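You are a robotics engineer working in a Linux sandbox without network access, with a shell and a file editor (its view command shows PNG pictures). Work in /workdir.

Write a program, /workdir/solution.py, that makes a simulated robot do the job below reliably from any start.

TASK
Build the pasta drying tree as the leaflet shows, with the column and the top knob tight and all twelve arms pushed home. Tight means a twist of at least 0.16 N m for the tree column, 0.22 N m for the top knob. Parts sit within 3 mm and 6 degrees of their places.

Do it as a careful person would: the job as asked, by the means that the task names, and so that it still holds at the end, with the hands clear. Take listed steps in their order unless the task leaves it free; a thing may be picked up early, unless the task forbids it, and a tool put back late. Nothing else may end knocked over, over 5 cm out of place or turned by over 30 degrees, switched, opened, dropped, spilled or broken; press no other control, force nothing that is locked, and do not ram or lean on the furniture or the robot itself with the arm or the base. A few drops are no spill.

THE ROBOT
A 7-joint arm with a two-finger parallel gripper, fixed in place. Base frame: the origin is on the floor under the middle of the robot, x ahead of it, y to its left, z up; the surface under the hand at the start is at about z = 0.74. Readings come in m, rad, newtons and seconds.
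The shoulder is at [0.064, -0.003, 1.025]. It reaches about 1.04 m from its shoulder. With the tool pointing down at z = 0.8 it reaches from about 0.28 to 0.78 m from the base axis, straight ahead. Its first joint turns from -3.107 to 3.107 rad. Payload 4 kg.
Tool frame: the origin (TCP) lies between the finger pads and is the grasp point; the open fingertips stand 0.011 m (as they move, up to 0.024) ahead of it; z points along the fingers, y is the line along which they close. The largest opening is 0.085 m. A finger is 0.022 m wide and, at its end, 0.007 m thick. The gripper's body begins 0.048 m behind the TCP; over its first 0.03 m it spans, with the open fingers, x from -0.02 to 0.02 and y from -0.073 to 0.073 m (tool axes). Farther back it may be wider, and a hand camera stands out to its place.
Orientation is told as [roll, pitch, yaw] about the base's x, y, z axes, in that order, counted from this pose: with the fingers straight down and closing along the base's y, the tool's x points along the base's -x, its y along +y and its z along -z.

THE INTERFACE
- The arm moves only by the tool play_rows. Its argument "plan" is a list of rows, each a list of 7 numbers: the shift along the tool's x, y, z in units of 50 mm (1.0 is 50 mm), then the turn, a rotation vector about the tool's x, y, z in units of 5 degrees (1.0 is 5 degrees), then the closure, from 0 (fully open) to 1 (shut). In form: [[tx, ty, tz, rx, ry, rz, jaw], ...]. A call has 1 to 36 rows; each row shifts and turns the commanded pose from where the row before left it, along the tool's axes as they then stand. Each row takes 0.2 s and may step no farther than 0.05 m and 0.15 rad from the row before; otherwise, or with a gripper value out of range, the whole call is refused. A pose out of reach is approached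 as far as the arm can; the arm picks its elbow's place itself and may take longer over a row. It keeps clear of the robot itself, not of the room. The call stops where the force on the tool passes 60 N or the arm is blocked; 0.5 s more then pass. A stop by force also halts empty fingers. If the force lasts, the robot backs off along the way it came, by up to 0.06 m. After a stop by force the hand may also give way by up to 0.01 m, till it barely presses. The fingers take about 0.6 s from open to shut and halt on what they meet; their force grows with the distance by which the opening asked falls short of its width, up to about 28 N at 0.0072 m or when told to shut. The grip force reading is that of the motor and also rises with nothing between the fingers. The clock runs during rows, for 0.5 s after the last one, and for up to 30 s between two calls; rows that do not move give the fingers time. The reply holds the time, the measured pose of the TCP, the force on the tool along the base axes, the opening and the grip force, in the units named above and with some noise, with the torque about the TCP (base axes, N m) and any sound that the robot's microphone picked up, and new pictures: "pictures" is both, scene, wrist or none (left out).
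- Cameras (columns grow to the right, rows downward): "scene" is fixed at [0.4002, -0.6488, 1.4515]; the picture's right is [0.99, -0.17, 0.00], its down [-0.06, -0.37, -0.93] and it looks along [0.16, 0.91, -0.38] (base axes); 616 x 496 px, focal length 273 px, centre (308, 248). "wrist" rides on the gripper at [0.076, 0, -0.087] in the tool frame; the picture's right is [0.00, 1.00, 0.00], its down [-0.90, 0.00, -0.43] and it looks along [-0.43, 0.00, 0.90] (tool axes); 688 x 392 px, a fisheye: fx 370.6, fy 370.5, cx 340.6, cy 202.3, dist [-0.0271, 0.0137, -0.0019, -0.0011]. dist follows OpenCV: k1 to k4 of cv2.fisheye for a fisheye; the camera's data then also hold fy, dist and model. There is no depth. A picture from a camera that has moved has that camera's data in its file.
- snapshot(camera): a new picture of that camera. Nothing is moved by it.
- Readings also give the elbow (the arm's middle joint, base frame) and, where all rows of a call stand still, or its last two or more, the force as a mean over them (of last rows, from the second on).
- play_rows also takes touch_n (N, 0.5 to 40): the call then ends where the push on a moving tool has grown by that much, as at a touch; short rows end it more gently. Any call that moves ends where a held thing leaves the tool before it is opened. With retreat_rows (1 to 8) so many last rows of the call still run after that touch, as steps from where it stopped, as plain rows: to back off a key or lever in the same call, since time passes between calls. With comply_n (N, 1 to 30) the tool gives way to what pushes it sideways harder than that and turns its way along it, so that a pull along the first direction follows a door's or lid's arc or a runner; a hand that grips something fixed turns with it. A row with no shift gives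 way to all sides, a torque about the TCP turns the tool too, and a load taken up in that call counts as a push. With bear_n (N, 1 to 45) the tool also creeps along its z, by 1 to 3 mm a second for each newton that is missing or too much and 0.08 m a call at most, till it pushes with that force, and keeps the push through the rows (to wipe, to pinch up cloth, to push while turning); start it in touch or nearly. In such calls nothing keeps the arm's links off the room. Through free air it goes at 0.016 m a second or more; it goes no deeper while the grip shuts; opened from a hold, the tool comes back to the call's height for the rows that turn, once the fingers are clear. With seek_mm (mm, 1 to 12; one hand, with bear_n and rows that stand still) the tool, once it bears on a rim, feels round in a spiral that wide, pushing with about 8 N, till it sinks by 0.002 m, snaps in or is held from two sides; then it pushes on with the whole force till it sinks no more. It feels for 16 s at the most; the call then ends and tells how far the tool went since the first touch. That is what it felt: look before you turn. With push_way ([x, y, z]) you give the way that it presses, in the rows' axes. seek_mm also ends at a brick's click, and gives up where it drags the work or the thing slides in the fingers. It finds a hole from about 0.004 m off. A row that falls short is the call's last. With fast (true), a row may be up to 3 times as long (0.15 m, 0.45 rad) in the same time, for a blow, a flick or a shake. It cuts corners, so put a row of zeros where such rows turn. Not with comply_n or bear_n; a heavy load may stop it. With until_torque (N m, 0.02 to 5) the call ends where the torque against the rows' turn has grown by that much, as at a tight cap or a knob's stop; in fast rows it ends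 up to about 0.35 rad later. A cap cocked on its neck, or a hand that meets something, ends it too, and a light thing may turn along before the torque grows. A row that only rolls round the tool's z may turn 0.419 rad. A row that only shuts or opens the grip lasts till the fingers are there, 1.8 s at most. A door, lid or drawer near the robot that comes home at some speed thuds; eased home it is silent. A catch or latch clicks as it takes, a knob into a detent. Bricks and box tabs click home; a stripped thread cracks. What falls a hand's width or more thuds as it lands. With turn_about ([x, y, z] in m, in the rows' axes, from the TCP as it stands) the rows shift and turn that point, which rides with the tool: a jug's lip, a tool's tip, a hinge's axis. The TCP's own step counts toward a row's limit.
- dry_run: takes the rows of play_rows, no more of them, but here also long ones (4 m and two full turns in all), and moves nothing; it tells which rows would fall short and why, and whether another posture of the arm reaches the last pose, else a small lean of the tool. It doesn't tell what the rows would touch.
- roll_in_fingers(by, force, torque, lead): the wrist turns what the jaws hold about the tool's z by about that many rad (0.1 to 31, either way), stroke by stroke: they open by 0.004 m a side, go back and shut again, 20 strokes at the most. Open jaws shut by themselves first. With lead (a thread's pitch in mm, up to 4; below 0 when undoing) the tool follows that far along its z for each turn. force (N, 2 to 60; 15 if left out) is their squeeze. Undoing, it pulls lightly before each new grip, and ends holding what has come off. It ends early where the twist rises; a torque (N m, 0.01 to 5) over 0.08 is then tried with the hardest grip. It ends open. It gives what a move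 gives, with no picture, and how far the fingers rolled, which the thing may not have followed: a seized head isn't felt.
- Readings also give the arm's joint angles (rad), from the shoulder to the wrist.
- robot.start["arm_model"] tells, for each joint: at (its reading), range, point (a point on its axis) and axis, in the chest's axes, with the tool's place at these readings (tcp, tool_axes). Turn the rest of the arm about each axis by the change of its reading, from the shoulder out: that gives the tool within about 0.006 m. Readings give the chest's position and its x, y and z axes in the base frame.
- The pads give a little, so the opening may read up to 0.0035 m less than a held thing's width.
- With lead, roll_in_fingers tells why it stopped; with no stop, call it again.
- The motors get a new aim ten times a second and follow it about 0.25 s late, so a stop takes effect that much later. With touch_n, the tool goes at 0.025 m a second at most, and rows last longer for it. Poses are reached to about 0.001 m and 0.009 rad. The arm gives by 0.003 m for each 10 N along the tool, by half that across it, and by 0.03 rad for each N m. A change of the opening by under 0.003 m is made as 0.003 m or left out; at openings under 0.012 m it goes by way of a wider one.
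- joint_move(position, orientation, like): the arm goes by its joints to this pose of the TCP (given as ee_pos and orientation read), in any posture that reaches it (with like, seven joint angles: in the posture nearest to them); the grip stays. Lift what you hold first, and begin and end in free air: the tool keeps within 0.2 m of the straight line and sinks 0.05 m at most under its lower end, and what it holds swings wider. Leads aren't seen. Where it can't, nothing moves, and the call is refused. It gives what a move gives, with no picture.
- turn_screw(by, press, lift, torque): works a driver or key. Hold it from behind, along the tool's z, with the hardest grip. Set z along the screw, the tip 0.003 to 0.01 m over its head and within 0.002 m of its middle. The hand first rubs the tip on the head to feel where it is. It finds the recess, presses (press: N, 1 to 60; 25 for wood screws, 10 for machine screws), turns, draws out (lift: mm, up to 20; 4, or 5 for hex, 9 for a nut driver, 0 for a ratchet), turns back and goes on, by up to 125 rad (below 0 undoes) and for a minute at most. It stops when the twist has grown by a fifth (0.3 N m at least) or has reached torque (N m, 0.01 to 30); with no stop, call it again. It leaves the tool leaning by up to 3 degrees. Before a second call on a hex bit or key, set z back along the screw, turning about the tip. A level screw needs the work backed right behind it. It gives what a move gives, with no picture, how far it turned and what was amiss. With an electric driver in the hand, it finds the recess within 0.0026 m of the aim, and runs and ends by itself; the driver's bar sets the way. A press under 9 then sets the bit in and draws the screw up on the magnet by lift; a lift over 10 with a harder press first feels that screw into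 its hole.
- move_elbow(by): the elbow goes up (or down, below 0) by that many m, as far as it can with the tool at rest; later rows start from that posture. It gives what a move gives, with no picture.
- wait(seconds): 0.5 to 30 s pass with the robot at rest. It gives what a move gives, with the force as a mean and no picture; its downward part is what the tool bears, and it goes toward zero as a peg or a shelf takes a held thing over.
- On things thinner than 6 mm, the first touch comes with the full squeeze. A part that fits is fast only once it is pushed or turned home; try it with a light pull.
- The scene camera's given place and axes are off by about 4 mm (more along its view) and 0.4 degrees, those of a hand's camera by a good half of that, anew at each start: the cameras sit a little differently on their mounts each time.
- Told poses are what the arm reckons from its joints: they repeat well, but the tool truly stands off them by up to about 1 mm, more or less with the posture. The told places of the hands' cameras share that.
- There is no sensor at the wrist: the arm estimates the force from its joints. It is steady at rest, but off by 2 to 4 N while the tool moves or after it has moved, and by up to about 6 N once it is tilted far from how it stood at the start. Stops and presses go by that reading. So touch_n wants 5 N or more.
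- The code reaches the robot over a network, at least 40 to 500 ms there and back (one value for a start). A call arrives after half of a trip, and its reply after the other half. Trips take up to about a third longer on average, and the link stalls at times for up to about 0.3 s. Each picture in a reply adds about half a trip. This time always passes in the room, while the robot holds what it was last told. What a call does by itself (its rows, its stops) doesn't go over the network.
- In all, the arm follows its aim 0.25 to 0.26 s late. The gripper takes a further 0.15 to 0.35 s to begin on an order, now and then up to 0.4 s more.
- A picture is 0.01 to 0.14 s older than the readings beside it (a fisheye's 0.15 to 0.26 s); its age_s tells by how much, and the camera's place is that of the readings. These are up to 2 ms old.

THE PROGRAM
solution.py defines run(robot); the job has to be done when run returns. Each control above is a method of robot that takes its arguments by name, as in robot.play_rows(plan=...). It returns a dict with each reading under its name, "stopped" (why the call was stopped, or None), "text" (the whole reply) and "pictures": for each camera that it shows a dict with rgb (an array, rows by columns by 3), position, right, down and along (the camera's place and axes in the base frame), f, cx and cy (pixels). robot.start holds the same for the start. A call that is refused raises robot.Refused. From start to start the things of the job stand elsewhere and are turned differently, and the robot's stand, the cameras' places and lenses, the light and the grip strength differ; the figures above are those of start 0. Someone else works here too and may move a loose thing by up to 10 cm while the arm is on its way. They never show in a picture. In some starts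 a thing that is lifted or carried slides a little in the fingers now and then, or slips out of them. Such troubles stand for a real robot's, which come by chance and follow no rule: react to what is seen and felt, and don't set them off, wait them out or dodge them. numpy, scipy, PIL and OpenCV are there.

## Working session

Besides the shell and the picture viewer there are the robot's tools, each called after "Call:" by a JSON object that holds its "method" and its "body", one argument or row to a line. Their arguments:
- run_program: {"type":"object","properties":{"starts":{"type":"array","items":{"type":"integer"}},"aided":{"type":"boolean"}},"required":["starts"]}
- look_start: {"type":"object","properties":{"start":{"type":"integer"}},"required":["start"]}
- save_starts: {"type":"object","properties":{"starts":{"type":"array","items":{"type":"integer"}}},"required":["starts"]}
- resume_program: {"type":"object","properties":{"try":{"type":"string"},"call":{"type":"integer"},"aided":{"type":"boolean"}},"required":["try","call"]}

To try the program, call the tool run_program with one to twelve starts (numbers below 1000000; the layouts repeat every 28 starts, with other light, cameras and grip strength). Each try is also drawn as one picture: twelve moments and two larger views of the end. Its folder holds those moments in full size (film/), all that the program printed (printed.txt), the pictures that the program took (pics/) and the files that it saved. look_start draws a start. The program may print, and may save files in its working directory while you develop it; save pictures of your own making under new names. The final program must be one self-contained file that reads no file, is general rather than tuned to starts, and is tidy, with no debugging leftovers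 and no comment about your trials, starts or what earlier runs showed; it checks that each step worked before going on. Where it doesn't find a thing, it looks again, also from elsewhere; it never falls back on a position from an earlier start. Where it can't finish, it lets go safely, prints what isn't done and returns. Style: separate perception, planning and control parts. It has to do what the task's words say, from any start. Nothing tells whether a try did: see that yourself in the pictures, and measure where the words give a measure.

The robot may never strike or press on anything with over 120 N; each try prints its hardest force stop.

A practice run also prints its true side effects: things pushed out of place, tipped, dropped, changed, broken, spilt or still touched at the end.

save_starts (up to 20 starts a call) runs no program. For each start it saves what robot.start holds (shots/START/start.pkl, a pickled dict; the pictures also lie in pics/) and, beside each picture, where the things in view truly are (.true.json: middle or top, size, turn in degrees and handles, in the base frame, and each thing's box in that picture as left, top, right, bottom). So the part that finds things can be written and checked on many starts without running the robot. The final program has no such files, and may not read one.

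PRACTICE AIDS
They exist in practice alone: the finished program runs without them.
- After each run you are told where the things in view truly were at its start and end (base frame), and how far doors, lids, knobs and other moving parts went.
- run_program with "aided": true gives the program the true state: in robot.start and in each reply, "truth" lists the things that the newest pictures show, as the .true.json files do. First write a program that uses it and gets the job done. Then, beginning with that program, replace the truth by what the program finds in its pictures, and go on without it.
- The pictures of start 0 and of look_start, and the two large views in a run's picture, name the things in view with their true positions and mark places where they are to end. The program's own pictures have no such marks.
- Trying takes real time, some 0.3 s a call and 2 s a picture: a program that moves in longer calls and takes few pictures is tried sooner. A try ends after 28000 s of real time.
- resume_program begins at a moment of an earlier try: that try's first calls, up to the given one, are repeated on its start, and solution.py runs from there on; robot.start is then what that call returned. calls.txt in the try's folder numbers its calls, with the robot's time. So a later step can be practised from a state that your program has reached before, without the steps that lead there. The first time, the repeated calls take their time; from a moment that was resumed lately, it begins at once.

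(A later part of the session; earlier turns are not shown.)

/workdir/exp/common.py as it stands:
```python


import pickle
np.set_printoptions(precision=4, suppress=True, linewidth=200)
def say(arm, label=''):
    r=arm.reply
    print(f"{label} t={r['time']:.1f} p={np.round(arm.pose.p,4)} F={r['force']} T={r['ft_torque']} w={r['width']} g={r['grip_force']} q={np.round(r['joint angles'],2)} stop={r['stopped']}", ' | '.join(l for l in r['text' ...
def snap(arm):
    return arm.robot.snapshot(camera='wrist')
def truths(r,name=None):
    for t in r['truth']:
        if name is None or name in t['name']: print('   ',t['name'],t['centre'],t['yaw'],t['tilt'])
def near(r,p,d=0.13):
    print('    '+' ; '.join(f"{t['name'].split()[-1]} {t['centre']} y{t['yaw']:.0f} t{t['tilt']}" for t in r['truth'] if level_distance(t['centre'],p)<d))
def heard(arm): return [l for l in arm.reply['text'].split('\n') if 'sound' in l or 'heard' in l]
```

```bash
cd /workdir && ls -la . src exp tmp && cat build.sh && cat src/00_head.py src/10_geometry.py
```

```text
.:
total 100
drwxr-xr-x  9 agent agent  4096 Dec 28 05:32 .
drwxr-xr-x 22 root  root   4096 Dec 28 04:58 ..
-rwxr-xr-x  1 agent agent   286 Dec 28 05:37 build.sh
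drwxr-xr-x  2 agent agent  4096 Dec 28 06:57 exp
drwxr-xr-x  2 agent agent  4096 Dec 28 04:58 pics
drwxr-xr-x 51 agent agent  4096 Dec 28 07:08 runs
drwxr-xr-x 16 agent agent  4096 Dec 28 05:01 shots
-rw-r--r--  1 agent agent 59001 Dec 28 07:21 solution.py
drwxr-xr-x  2 agent agent  4096 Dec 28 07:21 src
drwxr-xr-x  3 agent agent  4096 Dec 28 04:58 start0
drwxr-xr-x  2 agent agent  4096 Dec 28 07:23 tmp

exp:
total 96
drwxr-xr-x 2 agent agent 4096 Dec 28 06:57 .
drwxr-xr-x 9 agent agent 4096 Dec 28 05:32 ..
-rw-r--r-- 1 agent agent 1107 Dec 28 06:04 common.py
-rw-r--r-- 1 agent agent 1030 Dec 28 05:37 e1.py
-rw-r--r-- 1 agent agent 1695 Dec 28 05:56 e10.py
-rw-r--r-- 1 agent agent  420 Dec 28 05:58 e11.py
-rw-r--r-- 1 agent agent  307 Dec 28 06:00 e12.py
-rw-r--r-- 1 agent agent 2039 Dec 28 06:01 e13.py
-rw-r--r-- 1 agent agent  990 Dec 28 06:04 e14.py
-rw-r--r-- 1 agent agent 1003 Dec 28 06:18 e15.py
-rw-r--r-- 1 agent agent 1415 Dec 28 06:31 e16.py
-rw-r--r-- 1 agent agent 1254 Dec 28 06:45 e17.py
-rw-r--r-- 1 agent agent 1186 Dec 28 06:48 e18.py
-rw-r--r-- 1 agent agent 1440 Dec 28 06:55 e19.py
-rw-r--r-- 1 agent agent  735 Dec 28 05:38 e2.py
-rw-r--r-- 1 agent agent 2003 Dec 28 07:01 e20.py
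-rw-r--r-- 1 agent agent 1178 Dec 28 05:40 e3.py
-rw-r--r-- 1 agent agent  717 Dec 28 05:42 e4.py
-rw-r--r-- 1 agent agent  759 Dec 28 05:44 e5.py
-rw-r--r-- 1 agent agent  930 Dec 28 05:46 e6.py
-rw-r--r-- 1 agent agent  849 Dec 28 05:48 e7.py
-rw-r--r-- 1 agent agent  842 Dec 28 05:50 e8.py
-rw-r--r-- 1 agent agent 2337 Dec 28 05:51 e9.py
-rw-r--r-- 1 agent agent  894 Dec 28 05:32 survey.py

src:
total 72
drwxr-xr-x 2 agent agent  4096 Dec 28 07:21 .
drwxr-xr-x 9 agent agent  4096 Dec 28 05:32 ..
-rw-r--r-- 1 agent agent  2866 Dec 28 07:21 00_head.py
-rw-r--r-- 1 agent agent  6516 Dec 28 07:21 10_geometry.py
-rw-r--r-- 1 agent agent 14937 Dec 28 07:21 20_views.py
-rw-r--r-- 1 agent agent 11991 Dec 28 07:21 30_finding.py
-rw-r--r-- 1 agent agent  7877 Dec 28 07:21 40_planning.py
-rw-r--r-- 1 agent agent  8090 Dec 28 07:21 50_grasps.py
-rw-r--r-- 1 agent agent  4723 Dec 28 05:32 60_control.py

tmp:
total 7100
drwxr-xr-x 2 agent agent    4096 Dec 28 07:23 .
drwxr-xr-x 9 agent agent    4096 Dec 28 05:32 ..
-rw-r--r-- 1 agent agent 5670525 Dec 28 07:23 a.png
-rw-r--r-- 1 agent agent 1382962 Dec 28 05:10 b.png
-rw-r--r-- 1 agent agent     431 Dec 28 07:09 data.py
-rw-r--r-- 1 agent agent    1048 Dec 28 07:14 dbg.py
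-rw-r--r-- 1 agent agent    2374 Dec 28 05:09 explib.py
-rw-r--r-- 1 agent agent    1357 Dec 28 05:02 geo.py
-rw-r--r-- 1 agent agent   57000 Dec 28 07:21 lib.py
-rw-r--r-- 1 agent agent    1003 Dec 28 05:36 mont.py
-rw-r--r-- 1 agent agent    1302 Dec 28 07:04 mosaic.py
-rw-r--r-- 1 agent agent    6537 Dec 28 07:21 scene0.pkl
-rw-r--r-- 1 agent agent    6537 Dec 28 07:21 scene1.pkl
-rw-r--r-- 1 agent agent    6739 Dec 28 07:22 scene10.pkl
-rw-r--r-- 1 agent agent    6739 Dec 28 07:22 scene11.pkl
-rw-r--r-- 1 agent agent    6335 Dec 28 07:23 scene12.pkl
-rw-r--r-- 1 agent agent    6739 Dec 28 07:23 scene13.pkl
-rw-r--r-- 1 agent agent    6941 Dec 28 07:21 scene2.pkl
-rw-r--r-- 1 agent agent    6259 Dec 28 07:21 scene3.pkl
-rw-r--r-- 1 agent agent    7345 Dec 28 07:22 scene4.pkl
-rw-r--r-- 1 agent agent    6739 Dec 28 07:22 scene5.pkl
-rw-r--r-- 1 agent agent    6537 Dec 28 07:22 scene6.pkl
-rw-r--r-- 1 agent agent    6537 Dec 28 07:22 scene7.pkl
-rw-r--r-- 1 agent agent    6739 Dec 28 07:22 scene8.pkl
-rw-r--r-- 1 agent agent    6739 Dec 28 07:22 scene9.pkl
-rw-r--r-- 1 agent agent    1402 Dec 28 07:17 t_prof.py
-rw-r--r-- 1 agent agent    2364 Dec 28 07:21 t_scene.py
#!/bin/bash
# usage: build.sh [experiment.py]
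cd /workdir
if [ -n "$1" ]; then cat $(ls src/[0-8]*.py) exp/common.py "$@" > solution.py; else cat src/[0-9]*.py > solution.py; fi
python3 -c "import ast;ast.parse(open('/workdir/solution.py').read())"
cat $(ls src/[0-8]*.py) > tmp/lib.py
"""Builds the pasta drying tree of the leaflet.

Order of the leaflet: column on the marble base; three times a hub and a spacer, each hub
turned 30 degrees further anticlockwise; the top knob; four arms per hub, from the bottom up.

Parts of this file: dimensions, geometry, perception, planning, control, the job.
All lengths are in metres, angles in radians, and places in the robot's base frame.
"""
import copy
import itertools
from dataclasses import dataclass, field, replace

import cv2
import numpy as np
from scipy import ndimage
from scipy.spatial.transform import Rotation

# ======================================================================================
# Dimensions
# ======================================================================================


@dataclass(frozen=True)
class Kind:
    """A kind of part. All are round about their own z axis, which starts at their foot."""
    name: str
    colour: str
    profile: tuple          # (height, radius) along the outline of the coloured portion
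    blocks: tuple           # (from, to, radius) of the cylinders that enclose the whole part
    grip_width: float = 0.0
    reversible: bool = False

    @property
    def length(self):
        return self.blocks[-1][1]

    @property
    def radius(self):
        return max(block[2] for block in self.blocks)


BASE = Kind("base", "white", ((0.021, 0.085), (0.024, 0.082)), ((0, 0.024, 0.085), (0.024, 0.038, 0.005)))
COLUMN = Kind("column", "wood",
              ((0, 0.026), (0.008, 0.026), (0.022, 0.015), (0.108, 0.015), (0.116, 0.02), (0.12, 0.02)),
              ((0, 0.02, 0.026), (0.02, 0.11, 0.015), (0.11, 0.12, 0.02), (0.12, 0.28, 0.004)), 0.030)
ROD = Kind("rod", "usable", ((0, 0.004), (0.16, 0.004)), ((0, 0.16, 0.004),), 0.008)
HUB = Kind("hub", "brown", ((0, 0.028), (0.028, 0.028)), ((0, 0.028, 0.028),), 0.056, True)
SPACER = Kind("spacer", "wood", ((0, 0.014), (0.02, 0.014)), ((0, 0.02, 0.014),), 0.028, True)
KNOB = Kind("knob", "green",
            ((0, 0.012), (0.008, 0.012), (0.012, 0.0154), (0.018, 0.0175), (0.024, 0.0175), (0.030, 0.0154),
             (0.035, 0.011), (0.039, 0.003)), ((0, 0.039, 0.018),), 0.034)
ARM = Kind("arm", "wood", ((0, 0.0045), (0.0015, 0.006), (0.1585, 0.006), (0.16, 0.0045)),
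           ((0, 0.16, 0.006),), 0.012, True)

TABLE_Z = 0.74
BASE_HEIGHT, STUD_HEIGHT, SHOULDER_HEIGHT = 0.024, 0.014, 0.12
HOLE_RADIUS, HOLE_BOTTOM = 0.0066, 0.010
KNOB_CENTRE = 0.021
RACK_LENGTH, RACK_WIDTH, RACK_HEIGHT, RACK_FLOOR, RAIL_OFFSET = 0.26, 0.12, 0.022, 0.006, 0.052
LEAFLET_WIDTH, LEAFLET_HEIGHT, LEAFLET_LEAN = 0.42, 0.30, 0.33

MAX_OPENING, PAD_WIDTH = 0.0853, 0.022
CAMERA_PLACE = np.array([0.076, 0.0, -0.087])

UP = np.array([0.0, 0.0, 1.0])
TOOL_DOWN = np.diag([-1.0, 1.0, -1.0])


class Trouble(Exception):
    """A step did not work; the message says what was seen or felt."""


# ======================================================================================
# Geometry
# ======================================================================================

def unit(v):
    v = np.asarray(v, float)
    return v / np.maximum(np.linalg.norm(v, axis=-1, keepdims=True), 1e-12)


def dot(a, b):
    return np.sum(a * b, axis=-1)


def ramp(x, low, high):
    """0 up to low and 1 from high on; high may be the smaller one."""
    return np.clip((x - low) / (high - low), 0, 1)


def wrap(angle, period=2 * np.pi):
    return (np.asarray(angle) + period / 2) % period - period / 2


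def heading(angle):
    """Level unit vector(s) at this angle from the x axis."""
    angle = np.asarray(angle, float)
    return np.stack([np.cos(angle), np.sin(angle), np.zeros_like(angle)], -1)


def bearing(v):
    return np.arctan2(v[..., 1], v[..., 0])


def at_height(point, z):
    return np.array([point[0], point[1], z], float)


def level_distance(a, b):
    return np.hypot(a[..., 0] - b[..., 0], a[..., 1] - b[..., 1])


def about(axis, angle):
    """Rotation matrix, or stack of them, about the coordinate axis 0, 1 or 2."""
    angle = np.asarray(angle, float)
    i, j = (axis + 1) % 3, (axis + 2) % 3
    m = np.zeros(angle.shape + (3, 3))
    m[..., axis, axis] = 1.0
    m[..., i, i] = m[..., j, j] = np.cos(angle)
    m[..., j, i] = np.sin(angle)
    m[..., i, j] = -np.sin(angle)
    return m


def turn_matrix(rotvec):
    return Rotation.from_rotvec(rotvec).as_matrix()


def turn_vector(matrix):
    return Rotation.from_matrix(matrix).as_rotvec()


def axes_along(direction):
    """Axes whose z is this direction and whose y is level."""
    return about(2, bearing(direction)) @ about(1, np.arccos(np.clip(unit(direction)[2], -1, 1)))


def tool_axes(camera_side, lean=0.0):
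    """Axes of the downward tool with the hand camera towards the bearing camera_side.

    A positive lean moves the wrist to the camera's side.
    """
    return about(2, camera_side) @ about(1, lean) @ about(0, np.pi)


@dataclass
class Pose:
    """A place and axes (columns); both may be stacks."""
    p: np.ndarray
    R: np.ndarray

    def __matmul__(self, other):
        return Pose(self.p + (self.R @ other.p[..., None])[..., 0], self.R @ other.R)

    def __getitem__(self, index):
        return Pose(self.p[index], self.R[index])

    def inverse(self):
        back = np.swapaxes(self.R, -1, -2)
        return Pose(-(back @ self.p[..., None])[..., 0], back)

    @property
    def axis(self):
        return self.R[..., 2]

    def world(self, local):
        return self.p + np.asarray(local) @ self.R.T

    def local(self, point):
        return (np.asarray(point) - self.p) @ self.R

    def shifted(self, by):
        return Pose(self.p + by, self.R)

    def advanced(self, distance):
        """Shifted along its own z."""
        return self.shifted(distance * self.axis)

    def turned(self, centre, rotvec):
        m = turn_matrix(rotvec)
        return Pose(centre + m @ (self.p - centre), m @ self.R)

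    def towards(self, other, fraction):
        step = turn_vector(other.R @ self.R.T)
        return Pose(self.p + fraction * (other.p - self.p), turn_matrix(fraction * step) @ self.R)

    def gap(self, other):
        return (float(np.linalg.norm(other.p - self.p)),
                float(np.linalg.norm(turn_vector(other.R @ self.R.T))))


def upright(place, yaw=0.0):
    return Pose(np.asarray(place, float), about(2, yaw))


def spin(angle):
    """The pure turn(s) about z."""
    return Pose(np.zeros(np.shape(angle) + (3,)), about(2, angle))


def stack(poses):
    return Pose(np.array([s.p for s in poses]), np.array([s.R for s in poses]))


def holding(local, point, R):
    """The pose with axes R that brings its point local to point."""
    return Pose(np.asarray(point) - R @ np.asarray(local), R)


def cylinder_distance(local, low, high, radius):
    radial = np.hypot(local[..., 0], local[..., 1]) - radius
    axial = np.abs(local[..., 2] - (low + high) / 2) - (high - low) / 2
    return np.hypot(np.maximum(radial, 0), np.maximum(axial, 0)) + np.minimum(np.maximum(radial, axial), 0)


@dataclass(eq=False)
class Part:
    """A part with the pose of its foot; support is the share of its outline that was seen."""
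    kind: Kind
    pose: Pose
    support: float = 0.0

    @property
    def middle(self):
        return self.pose.advanced(self.kind.length / 2).p

    @property
    def standing(self):
        return self.pose.axis[2] > 0.9

    def reversed(self):
        return self.pose @ Pose(self.kind.length * UP, about(0, np.pi))

    def distance(self, pts):
        local = self.pose.local(pts)
        return np.min([cylinder_distance(local, *block) for block in self.kind.blocks], axis=0)

    def hulls(self):
        """Sets of points whose convex hulls enclose the part."""
        round_ = heading(np.linspace(0, 2 * np.pi, 12, endpoint=False))
        return [self.pose.world(np.vstack([(radius + 0.003) * round_ + z * UP for z in np.linspace(low, high, 4)]))
                for low, high, radius in self.kind.blocks]

    def spheres(self):
        """Rows of (x, y, z, radius) that enclose the part."""
        rows = []
        for low, high, radius in self.kind.blocks:
            inset = min(radius, high - low) / 2
            heights = np.linspace(low + inset, high - inset, int((high - low) / max(radius, 0.008) / 1.5) + 1)
            rows += [(*self.pose.advanced(z).p, radius) for z in heights]
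        return np.array(rows)


@dataclass(eq=False)
class Box:
    pose: Pose
    half: np.ndarray

    def distance(self, pts):
        d = np.abs(self.pose.local(pts)) - self.half
        return np.linalg.norm(np.maximum(d, 0), axis=-1) + np.minimum(d.max(-1), 0)

    def hulls(self):
        return [self.pose.world(self.half * list(itertools.product(np.linspace(-1, 1, 5), repeat=3)))]

    def covers(self, pts, margin=0.0):
        """Whether the points lie over or under this upright box, widened by the margin."""
        return np.all(np.abs(self.pose.local(pts)[..., :2]) < self.half[:2] + margin, axis=-1)


@dataclass(eq=False)
class Wall:
    """Everything behind a plane."""
    point: np.ndarray
    normal: np.ndarray

    def distance(self, pts):
        return (pts - self.point) @ self.normal


def fingertip_reach(opening):
    """How far the fingertips stand ahead of the TCP; the fingers swing on 57.5 mm links."""
    return float(np.sqrt(0.0575 ** 2 - (opening / 2 - 0.0057) ** 2)) - 0.033
```

```bash
cd /workdir && cat src/20_views.py
```

```text
# ======================================================================================
# Perception: pictures and colours
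# ======================================================================================

def tints(rgb):
    """Yellowness and redness as logarithms of channel ratios, and the brightness."""
    logs = np.log(rgb + 4.0)
    return logs[..., 1] - logs[..., 2], logs[..., 0] - logs[..., 1], rgb.mean(-1)


class HandCamera:
    """What holds for all pictures of the hand camera: its mounting error and its colour cast."""

    def __init__(self):
        self.mount = upright(np.zeros(3))
        self.table_tint = None

    def learn_tint(self, pictures):
        """Takes the colour of the table, the bluest large thing in view, as the reference."""
        pixels = np.vstack([cv2.blur(p["rgb"], (3, 3))[::3, ::3].reshape(-1, 3) for p in pictures])
        yellow, red, light = tints(pixels[pixels.max(1) < 250].astype(np.float32))
        warmth = np.where(light > 85, yellow + red, np.nan)
        table = warmth < np.nanpercentile(warmth, 12) + 0.09
        self.table_tint = float(np.median(yellow[table])), float(np.median(red[table]))


class View:
    """A picture of the hand camera, with the maps of its colours."""

    def __init__(self, camera, picture, opening):
        self.camera, self.picture = camera, picture
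        self.told = Pose(np.array(picture["position"], float),
                         np.array([picture[name] for name in ("right", "down", "along")], float).T)
        self.focal = picture["f"]
        self.rgb = cv2.GaussianBlur(picture["rgb"].astype(np.float32), (0, 0), 0.6)
        self.maps = self.classify()
        self.maps["usable"] = self.beside_fingers(opening)

    @property
    def pose(self):
        return self.told @ self.camera.mount

    def classify(self):
        yellow, red, light = tints(self.rgb)
        yellow, red = yellow - self.camera.table_tint[0], red - self.camera.table_tint[1]
        warm, green, shade = yellow + red, (yellow - red) / 2, ramp(light, 75, 45)
        wood = ramp(yellow, 0.2, 0.3) * ramp(red, 0.52, 0.46) * ramp(red, 0.0, 0.08) * ramp(light, 40, 60)
        return {
            "table": ramp(warm, 0.17, 0.11) * ramp(green, 0.055, 0.035) * ramp(light, 50, 70),
            "white": ramp(warm, 0.10, 0.16) * ramp(yellow, 0.30, 0.22) * ramp(light, 120, 160),
            "wood": wood,
            "lit wood": wood * light,
            "brown": ramp(red + 0.2 * shade, 0.38, 0.48) * ramp(yellow + 0.1 * shade, 0.18, 0.28)
            * ramp(light, 190, 160),
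            "green": ramp(red, -0.05, -0.13) * ramp(yellow, 0.08, 0.16),
            "light": light,
            "look": np.dstack([yellow, red, 0.35 * np.log(light + 20)]),
        }

    def beside_fingers(self, opening):
        """1 for the pixels that the fingers and their links do not hide."""
        mask = np.ones(self.rgb.shape[:2], np.float32)
        tip, inner = fingertip_reach(opening), opening / 2
        axes = about(1, -0.445) @ about(2, np.pi / 2)
        camera = Pose(CAMERA_PLACE, axes) @ self.camera.mount
        pad = (0.012, (-0.0015, 0.009), (0.001, -0.04))
        back = (0.012, (0.0, 0.015), (-0.017, -0.04))
        joint = (0.02, (0.001, 0.017), (-0.037, -0.06))
        link = (0.02, (0.001, 0.033), (-0.047, -0.06))
        knuckle = (0.02, (0.001, 0.05), (-0.057, -0.066))
        for side, (depth, across, along) in itertools.product((-1, 1), (pad, back, joint, link, knuckle)):
            corners = np.array(list(itertools.product((-depth, 0, depth), across, along))) + (0, inner, tip)
            pixels = self.pixels(camera.local(corners * (1, side, 1)))
            cv2.fillConvexPoly(mask, cv2.convexHull(np.round(pixels).astype(np.int32)), 0.0)
        mask[[0, -1]] = mask[:, [0, -1]] = 0
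        return mask

    def without(self, shapes):
        """This view with the pixels that the shapes take up marked as unusable."""
        other, mask = copy.copy(self), self.maps["usable"].copy()
        for points in itertools.chain(*(shape.hulls() for shape in shapes)):
            cv2.fillConvexPoly(mask, cv2.convexHull(np.round(self.project(points)).astype(np.int32)), 0.0)
        other.maps = {**self.maps, "usable": mask}
        return other

    def pixels(self, local):
        """Where points in the camera's axes show in the fisheye picture."""
        p = self.picture
        off = np.maximum(np.hypot(local[..., 0], local[..., 1]), 1e-9)
        angle = np.minimum(np.arctan2(off, local[..., 2]), 1.4)
        scale = angle * np.polyval([*p["dist"][::-1], 1.0], angle ** 2) / off
        return np.stack([p["cx"] + p["f"] * scale * local[..., 0], p["cy"] + p["fy"] * scale * local[..., 1]], -1)

    def project(self, pts):
        return self.pixels(self.pose.local(pts)).astype(np.float32)

    def read(self, name, pixels):
        """A map's values at a two-dimensional array of pixels; 0 outside the picture."""
        return cv2.remap(self.maps[name], pixels, None, cv2.INTER_LINEAR)

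    def shows(self, pts):
        return self.read("usable", self.project(np.reshape(pts, (1, -1, 3))))[0] > 0.99


# ======================================================================================
# Perception: fitting the outlines of parts
# ======================================================================================

def silhouette(kind, eye):
    """Points on the outline of a part seen from eye, and the outward directions; in its frame."""
    profile = np.array([(kind.profile[0][0], 0), *kind.profile, (kind.profile[-1][0], 0)])
    steps = np.diff(profile, axis=0)
    faces = unit(np.c_[steps[:, 0], -steps[:, 1]])
    round_ = heading(np.linspace(0, 2 * np.pi, max(28, int(kind.radius / 0.0007)), endpoint=False))
    points, outward = [], []
    for (height, radius), before, after in zip(profile[1:-1], faces, faces[1:]):
        rim = radius * round_ + height * UP
        one, two = (face[0] * round_ + face[1] * UP for face in (before, after))
        across = unit(np.cross(np.cross(UP, round_), eye - rim))
        on_edge = dot(one, eye - rim) * dot(two, eye - rim) < 0
        points.append(rim[on_edge])
        outward.append((across * np.sign(dot(across, one + two))[:, None])[on_edge])
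    for start, step, (out, up) in zip(profile[1:-2], steps[1:-1], faces[1:-1]):
        count = int(np.hypot(*step) / max(0.002, kind.length / 70))
        height, radius = (start + np.outer((np.arange(count) + 0.5) / max(count, 1), step)).T
        cosine = (radius - up / out * (eye[2] - height)) / max(np.hypot(eye[0], eye[1]), 1e-6)
        real = np.abs(cosine) < 1
        for side in (-1, 1):
            radial = heading(bearing(eye) + side * np.arccos(cosine[real]))
            points.append(radius[real, None] * radial + height[real, None] * UP)
            outward.append(out * radial + up * UP)
    points, outward = np.vstack(points), np.vstack(outward)
    free = ~ray_meets(kind, eye, points + 0.0007 * outward)
    return points[free], outward[free]


def ray_meets(kind, eye, through):
    """Whether the rays from eye through these points meet the part; in its frame."""
    heights, radii = np.array(kind.profile).T
    ray = through - eye
    nearest = -(ray[:, :2] @ eye[:2]) / np.maximum(dot(ray[:, :2], ray[:, :2]), 1e-12)
    rise = np.where(np.abs(ray[:, 2:]) < 1e-9, 1e-9, ray[:, 2:])
    probes = eye + np.c_[nearest, (heights - eye[2]) / rise][..., None] * ray[:, None]
    within = np.abs(probes[..., 2] - (heights[0] + heights[-1]) / 2) <= np.ptp(heights) / 2 + 1e-6
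    return np.any(within & (np.hypot(probes[..., 0], probes[..., 1]) < np.interp(probes[..., 2], heights, radii)), 1)


@dataclass
class Edges:
    """Outline points of a part in one view, and how many pixels further out an edge was found."""
    view: View
    points: np.ndarray
    outward: np.ndarray
    offset: np.ndarray
    strength: np.ndarray

    @property
    def pixel_size(self):
        return np.linalg.norm(self.points - self.view.pose.p, axis=1) / self.view.focal


def find_edges(part, view, window):
    """Looks for the part's edge within window of where its outline should be; None if out of view."""
    eye = view.pose.p
    points, outward = silhouette(part.kind, part.pose.local(eye))
    points, outward = part.pose.world(points), outward @ part.pose.R.T
    shown = view.shows(points) if len(points) else []
    if np.sum(shown) < 8:
        return None
    points, outward = points[shown], outward[shown]
    size = np.linalg.norm(points - eye, axis=1) / view.focal
    reach = max(2.5, window / np.median(size))
    steps = np.arange(-np.ceil(reach) - 3, np.ceil(reach) + 3.1, 0.5)
    pixels = view.project(points[:, None] + steps[:, None] * (size[:, None] * outward)[:, None])
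    look, own, usable = (view.read(name, pixels) for name in ("look", part.kind.colour, "usable"))
    change = np.linalg.norm(look[:, 7:-3] - look[:, 3:-7], axis=-1)
    inside = np.maximum(own[:, :-10], own[:, 2:-8])
    response = change * inside * (1 - 0.5 * own[:, 10:]) * (usable[:, :-10] * usable[:, 10:] > 0.99)
    steps = steps[5:-5]
    best = np.clip(np.argmax(response * np.exp(-0.6 * (steps / reach) ** 2), 1), 1, len(steps) - 2)
    rows, near = np.arange(len(points))[:, None], np.clip(best[:, None] + np.arange(-3, 4), 0, len(steps) - 1)
    peak = change[rows, near]
    peak = np.maximum(peak - 0.6 * peak.max(1, keepdims=True), 1e-9)
    offset = dot(peak, steps[near]) / peak.sum(1)
    return Edges(view, points, outward, offset, ramp(response[rows[:, 0], best], 0.015, 0.06))


def support(part, views):
    """The share of the outline that lies on edges; for an arm, of each of its stretches as well."""
    found = [edges for view in views if (edges := find_edges(part, view, 0)) is not None]
    if not found:
        return 0.0
    hits = np.concatenate([e.strength * ramp(np.abs(e.offset) - 0.0004 / e.pixel_size, 1.6, 0.9) for e in found])
    if part.kind is not ARM:
        return float(hits.mean())
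    stretch = np.digitize(part.pose.local(np.vstack([e.points for e in found]))[:, 2], (0.001, 0.03, 0.13, 0.159))
    worst = min(hits[stretch == i].mean() for i in np.unique(stretch))
    return float(min(hits.mean(), 0.25 + worst))


def freedom(shifts=(), turns=()):
    """The ways in which a fit may move a thing: columns of (shift, turn), each one deviation long."""
    return np.array([[*s, 0, 0, 0] for s in shifts] + [[0, 0, 0, *t] for t in turns], float).reshape(-1, 6).T


def sliding(deviation):
    return freedom(deviation * np.eye(3)[:2])


def floating(part, shift, tilt):
    return freedom(np.diag(np.broadcast_to(shift, 3)), np.broadcast_to(tilt, 2)[:, None] * part.pose.R.T[:2])


class OutlineFit:
    """Moves parts, and on request the camera's mount, until their outlines lie on edges."""

    MOUNT_FREEDOM = freedom(0.003 * np.eye(3), 0.005 * np.eye(3))
    EDGE_NOISE, INDEPENDENT_POINTS = 0.5, 12

    def __init__(self, parts, freedoms, views, calibrate=False):
        self.parts, self.views, self.camera = parts, views, views[0].camera
        self.freedoms = list(freedoms) + [self.MOUNT_FREEDOM if calibrate else freedom()]
        ends = np.cumsum([0] + [f.shape[1] for f in self.freedoms])
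        self.slots = [slice(a, b) for a, b in zip(ends, ends[1:])]
        self.moved = np.zeros(ends[-1] + len(parts))
        self.swell = ends[-1]

    def run(self, window):
        for scale in (1, 0.7, 0.4, 0.2, 0, 0):
            found = [(i, edges) for i, part in enumerate(self.parts) for view in self.views
                     if (edges := find_edges(part, view, scale * window)) is not None]
            if not found:
                break
            self.apply(self.solve(found, scale * window))
        for part in self.parts:
            part.support = support(part, self.views)

    def solve(self, found, window):
        """The robust least-squares step, in deviations, towards the edges."""
        rows, offsets, weights, spreads = [], [], [], []
        for i, edges in found:
            eye, count = edges.view.pose, len(edges.points)
            slope = edges.outward / edges.pixel_size[:, None]
            row = np.zeros((count, len(self.moved)))
            row[:, self.slots[i]] = np.c_[slope, np.cross(edges.points - self.parts[i].middle, slope)] @ self.freedoms[i]
            row[:, self.slots[-1]] = -np.c_[slope @ eye.R, np.cross(edges.points - eye.p, slope) @ eye.R] @ self.freedoms[-1]
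            row[:, self.swell + i] = self.EDGE_NOISE
            rows.append(row)
            offsets.append(edges.offset - self.EDGE_NOISE * self.moved[self.swell + i])
            weights.append(edges.strength * min(1, self.INDEPENDENT_POINTS / count) / self.EDGE_NOISE ** 2)
            spreads.append(np.maximum(0.8, 0.4 * window / edges.pixel_size))
        rows, offsets, weights, spreads = map(np.concatenate, (rows, offsets, weights, spreads))
        step = np.zeros(len(self.moved))
        for slack in (3, 2, 1, 1, 1):
            weighted = rows.T * (weights / (1 + ((offsets - rows @ step) / (slack * spreads)) ** 2) ** 2)
            step = np.linalg.solve(weighted @ rows + np.eye(len(step)), weighted @ offsets - self.moved)
        return step

    def apply(self, step):
        self.moved += step
        twists = [f @ step[slot] for f, slot in zip(self.freedoms, self.slots)]
        for part, twist in zip(self.parts, twists):
            part.pose = part.pose.turned(part.middle, twist[3:]).shifted(twist[:3])
        self.camera.mount = self.camera.mount @ Pose(twists[-1][:3], turn_matrix(twists[-1][3:]))


def fitted(part, ways, views, window):
    """A copy of the part, fitted to the views."""
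    part = replace(part)
    OutlineFit([part], [ways], views).run(window)
    return part


def hole_yaw(hub, views):
    """The turn about the hub's axis that brings its x onto a side hole, and the holes' contrast."""
    angles = np.radians(np.arange(360.0))
    around = np.linspace(0, 2 * np.pi, 16, endpoint=False)
    total, weight = np.zeros(360), np.zeros(360)
    for view in views:
        rings = []
        for radius in (0.75 * HOLE_RADIUS, 1.4 * HOLE_RADIUS):
            side = HUB.radius * heading(angles[:, None] + radius * np.cos(around) / HUB.radius)
            pixels = view.project(hub.pose.world(side + (HUB.length / 2 + radius * np.sin(around))[:, None] * UP))
            rings.append((np.log(view.read("light", pixels) + 6).mean(1), view.read("usable", pixels).min(1)))
        facing = dot(heading(angles), unit(hub.pose.local(view.pose.p) - HUB.radius * heading(angles)))
        seen = ramp(facing, 0.15, 0.6) * (rings[0][1] * rings[1][1] > 0.99)
        total += seen * (rings[1][0] - rings[0][0])
        weight += seen
    contrast = total.reshape(4, 90).sum(0) / (weight.reshape(4, 90).sum(0) + 0.2)
    peak = np.maximum(contrast - 0.6 * contrast.max(), 0)
    return float(np.angle(peak @ np.exp(4j * angles[:90])) / 4), float(contrast.max())
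```

```bash
cd /workdir && cat src/30_finding.py
```

```text
# ======================================================================================
# Perception: finding things on the table
# ======================================================================================

class TopView:
    """The colour maps of several views, laid on level grids over an upright box."""

    def __init__(self, views, area, cell):
        self.views, self.area, self.cell = views, area, cell
        xs, ys = (np.arange(-half, half, cell) for half in area.half[:2])
        self.places = area.pose.world(np.stack([*np.meshgrid(xs, ys), np.zeros((len(ys), len(xs)))], -1))
        self.lookups = {}

    def lookup(self, z):
        """For each view: its pixel for each cell, whether it shows it, and from how far aside."""
        if z not in self.lookups:
            pts = np.dstack([self.places[..., :2], np.full(self.places.shape[:2], z)])
            self.lookups[z] = []
            for view in self.views:
                pixels, eye = view.project(pts), view.pose.p
                shown = view.read("usable", pixels) > 0.99
                self.lookups[z].append((pixels, shown, (level_distance(pts, eye) / (eye[2] - z)).astype(np.float32)))
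        return self.lookups[z]

    def layer(self, name, z, spread=0.3):
        """A map at height z; a small spread prefers the views that look straight down."""
        total, weight = 0.0, 1e-9
        for view, (pixels, shown, aside) in zip(self.views, self.lookup(z)):
            share = shown * (aside < 1.8) / (1 + (aside / spread) ** 4)
            total, weight = total + share * view.read(name, pixels), weight + share
        return (total / weight).astype(np.float32)

    def cells(self, length):
        return max(1, int(round(length / self.cell)))

    def ring_mean(self, layer, inner, outer):
        steps = np.arange(-self.cells(outer), self.cells(outer) + 1) * self.cell
        radius = np.hypot(*np.meshgrid(steps, steps))
        kernel = ((radius >= inner) & (radius <= outer)).astype(np.float32)
        return cv2.filter2D(layer, -1, kernel / kernel.sum())

    def box_mean(self, layer, length, width, along=0.0, across=0.0):
        """Means over boxes whose length runs along the rows, so far off each cell."""
        mean = cv2.blur(layer, (self.cells(length) | 1, self.cells(width) | 1))
        return np.roll(mean, (-round(across / self.cell), -round(along / self.cell)), (0, 1))

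    def best_turn(self, layer, measure, turns):
        """For each cell the best score of measure over the turns, and the bearing of that turn."""
        size = layer.shape[::-1]
        best, best_turn = np.full(layer.shape, -9, np.float32), np.zeros(layer.shape)
        for turn in turns:
            canvas = np.abs(about(2, turn)[:2, :2]) @ size + self.cells(0.06)
            warp = cv2.getRotationMatrix2D((size[0] / 2, size[1] / 2), np.degrees(turn), 1)
            warp[:, 2] += (canvas - size) / 2
            score = measure(cv2.warpAffine(layer, warp, tuple(canvas.astype(int))))
            score = cv2.warpAffine(score, warp, size, flags=cv2.INTER_LINEAR | cv2.WARP_INVERSE_MAP)
            best_turn[score > best] = turn
            best = np.maximum(best, score)
        return best, best_turn + bearing(self.area.pose.R[:, 0])

    def peaks(self, score, least, apart):
        """Cells of the local maxima, best first."""
        top = (score >= least) & (score == ndimage.maximum_filter(score, self.cells(2 * apart) | 1))
        chosen = []
        for cell in sorted(zip(*np.nonzero(top)), key=lambda c: -score[c]):
            if all(level_distance(self.places[cell], self.places[other]) > apart for other in chosen):
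                chosen.append(cell)
        return chosen


def table_points(views, shoulder):
    """The places round the robot at which the views show bare table."""
    top = TopView(views, Box(upright(at_height(shoulder, TABLE_Z)), np.array([1.2, 1.2, 0])), 0.006)
    bare = ndimage.binary_opening(top.layer("table", TABLE_Z) > 0.5, iterations=2)
    return top.places[bare]


def find_table(views, shoulder):
    """The table top as a flat box whose x points away from the robot."""
    pts = table_points(views, shoulder) - at_height(shoulder, TABLE_Z)
    if len(pts) < 3000:
        raise Trouble("the table was not found")
    bins = np.arange(-1.5, 1.5, 0.006)

    def counts(angle):
        return ndimage.gaussian_filter1d(np.histogram(pts @ heading(angle), bins)[0].astype(float), 1)

    angles = bearing(pts.mean(0)) + np.radians(np.arange(-45, 45, 0.5))
    yaw = max(angles, key=lambda angle: np.diff(counts(angle)).max())
    spans = [bins[:-1][c > 0.25 * c.max()][[0, -1]] + (0, 0.006) for c in (counts(yaw), counts(yaw + np.pi / 2))]
    frame = upright(at_height(shoulder, TABLE_Z), yaw)
    return Box(upright(frame.world([*np.mean(spans, 1), 0]), yaw), np.array([*np.ptp(spans, axis=1) / 2, 0]))


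def find_leaflet(views, table):
    """The leaning board as a thin box whose x points away from its printed face, or None."""
    top = TopView(views, table, 0.004)

    def bottom_edge(white):
        behind = top.box_mean(white, 0.02, LEAFLET_WIDTH - 0.02, along=0.012)
        before = top.box_mean(white, 0.012, LEAFLET_WIDTH - 0.02, along=-0.008)
        beside = sum(top.box_mean(white, 0.012, 0.03, 0.008, side * (LEAFLET_WIDTH / 2 + 0.02)) for side in (-1, 1))
        return behind - before - 0.1 * beside

    score, yaw = top.best_turn(top.layer("white", TABLE_Z + 0.003), bottom_edge, np.radians(np.arange(-60, 61, 1.5)))
    for cell in top.peaks(score, 0.4, 0.2):
        foot = Pose(top.places[cell], about(2, yaw[cell]) @ about(1, LEAFLET_LEAN))
        return Box(foot.advanced(LEAFLET_HEIGHT / 2), np.array([0.004, LEAFLET_WIDTH / 2 + 0.01, LEAFLET_HEIGHT / 2 + 0.005]))
    return None


def find_racks(views, table):
    """The footprints of the racks as flat boxes whose x runs along the rails."""
    top = TopView(views, table, 0.003)

    def filled(wood):
        sides = sum(top.box_mean(wood, RACK_LENGTH, 0.015, across=s * (RACK_WIDTH / 2 + 0.008)) for s in (-1, 1))
        ends = sum(top.box_mean(wood, 0.015, RACK_WIDTH, along=s * (RACK_LENGTH / 2 + 0.008)) for s in (-1, 1))
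        return top.box_mean(wood, RACK_LENGTH, RACK_WIDTH) - 0.08 * (sides + ends)

    score, yaw = top.best_turn(top.layer("wood", TABLE_Z + 0.012), filled, np.radians(np.arange(0, 180, 1.5)))
    return [Box(upright(top.places[cell], yaw[cell]), np.array([RACK_LENGTH / 2, RACK_WIDTH / 2, 0]))
            for cell in top.peaks(score, 0.65, 0.14)]


class Finder:
    """Finds the parts that stand or lie on the table in some views."""

    LEAST_SUPPORT = 0.45

    def __init__(self, views, scene):
        self.views, self.scene = [view.without(scene.screens()) for view in views], scene
        self.top = TopView(self.views, Box(scene.table.pose, scene.table.half + 0.04), 0.002)
        self.on_table = scene.table.covers(self.top.places)
        self.off_racks = np.ones_like(self.on_table)
        for rack in scene.racks:
            self.off_racks &= ~rack.covers(self.top.places, 0.005)

    def near_views(self, point):
        """The few views that show the point from nearest by."""
        showing = [view for view in self.views if view.shows(point)[0]]
        return sorted(showing, key=lambda view: np.linalg.norm(view.pose.p - point))[:3]

    def confirmed(self, guesses, ways, window):
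        """The guesses that fit edges, best first, without those that overlap a better one."""
        parts = [fitted(guess, ways(guess), views, window) for guess in guesses
                 if (views := self.near_views(guess.middle))]
        kept = []
        for part in sorted(parts, key=lambda p: -p.support):
            core = part.pose.world(np.outer(np.linspace(0.2, 0.8, 5) * part.kind.length, UP))
            if part.support >= self.LEAST_SUPPORT and all(np.median(k.distance(core)) > 0 for k in kept):
                kept.append(part)
        return kept

    def standing(self, kind):
        top = self.top
        if kind is COLUMN:
            wood = np.mean([top.layer("wood", TABLE_Z + z, 1.5) for z in (0.01, 0.06, 0.11)], 0)
            score = top.ring_mean(wood, 0, 0.012) * self.off_racks - 0.3 * top.ring_mean(wood, 0.035, 0.05)
        else:
            layer = top.layer(kind.colour, TABLE_Z + 0.7 * kind.profile[-1][0])
            score = top.ring_mean(layer, 0.006, 0.9 * kind.radius) - top.ring_mean(layer, kind.radius + 0.005, kind.radius + 0.011)
        cells = top.peaks(score * self.on_table, 0.45, kind.radius)[:8]
        guesses = [Part(kind, upright(at_height(top.places[cell], TABLE_Z))) for cell in cells]
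        return self.confirmed(guesses, lambda _: sliding(0.006), 0.006)

    def arms(self):
        top, guesses = self.top, []

        def bar(lit):
            centre = top.box_mean(lit, 0.006, 0.006)
            flanks = np.maximum(np.roll(lit, top.cells(0.008), 0), np.roll(lit, -top.cells(0.008), 0))
            ridge = ramp((centre - top.box_mean(flanks, 0.006, 0.002)) / (centre + 30), 0.0, 0.14).astype(np.float32)
            beyond = sum(top.box_mean(ridge, 0.01, 0.002, along=s * (ARM.length / 2 + 0.008)) for s in (-1, 1))
            return top.box_mean(ridge, ARM.length - 0.004, 0.002) - 0.08 * beyond

        for height, where in ((ARM.radius, self.on_table), (RACK_HEIGHT, ~self.off_racks)):
            score, yaw = top.best_turn(top.layer("lit wood", TABLE_Z + height), bar, np.radians(np.arange(0, 180, 3)))
            for cell in top.peaks(score * where, 0.55, 0.009)[:40]:
                middle, along = at_height(top.places[cell], TABLE_Z + height), heading(yaw[cell])
                guess = Part(ARM, Pose(middle - ARM.length / 2 * along, axes_along(along)))
                if not self.is_rail(guess):
                    guesses.append(guess)
        arms = self.confirmed(guesses, lambda arm: floating(arm, 0.006, 0.05), 0.006)
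        return [arm for arm in arms if not self.is_rail(arm) and arm.middle[2] > TABLE_Z]

    def is_rail(self, arm):
        for rack in self.scene.racks:
            ends = rack.pose.local([arm.pose.p, arm.reversed().p])
            if np.all(np.abs(np.abs(ends[:, 1]) - RAIL_OFFSET) < 0.01) and ends[0, 1] * ends[1, 1] > 0 \
                    and abs(ends[:, 0].mean()) < RACK_LENGTH / 2 + 0.02:
                return True
        return False


@dataclass
class Scene:
    """All that is known about the room: the fixed things, the tree so far and the loose parts."""
    shoulder: np.ndarray
    table: Box
    leaflet: Box
    racks: list
    base: Part = None
    mounted: list = field(default_factory=list)
    loose: list = field(default_factory=list)

    def of_kind(self, kind):
        return [part for part in self.loose if part.kind is kind]

    def screens(self):
        """The tall things, which hide the table behind them."""
        return self.mounted + ([self.leaflet] if self.leaflet else [])

    def grounds(self):
        """What parts lie on; fingers may come very near to it."""
        floors = [Box(rack.pose, rack.half + RACK_FLOOR * UP) for rack in self.racks]
        return [Wall(TABLE_Z * UP, UP)] + floors

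    def uprights(self, *without):
        """The other obstacles. Past the table's ends and its far edge there may be walls."""
        pose, half = self.table.pose, self.table.half
        walls = [Wall(pose.world(half * way), -pose.R @ way) for way in np.array([(1, 0, 0), (0, 1, 0), (0, -1, 0)])]
        rails = [Box(rack.pose @ upright((0, side * RAIL_OFFSET, 0)), np.array([RACK_LENGTH / 2, 0.007, RACK_HEIGHT]))
                 for rack in self.racks for side in (-1, 1)]
        robot = Box(upright(at_height(self.shoulder, TABLE_Z)), np.array([0.05, 0.05, 0.34]))
        parts = [part for part in [self.base] + self.loose if part]
        return walls + rails + [robot] + [thing for thing in parts + self.screens() if thing not in without]

    def obstacles(self, *without):
        return self.grounds() + self.uprights(*without)
```

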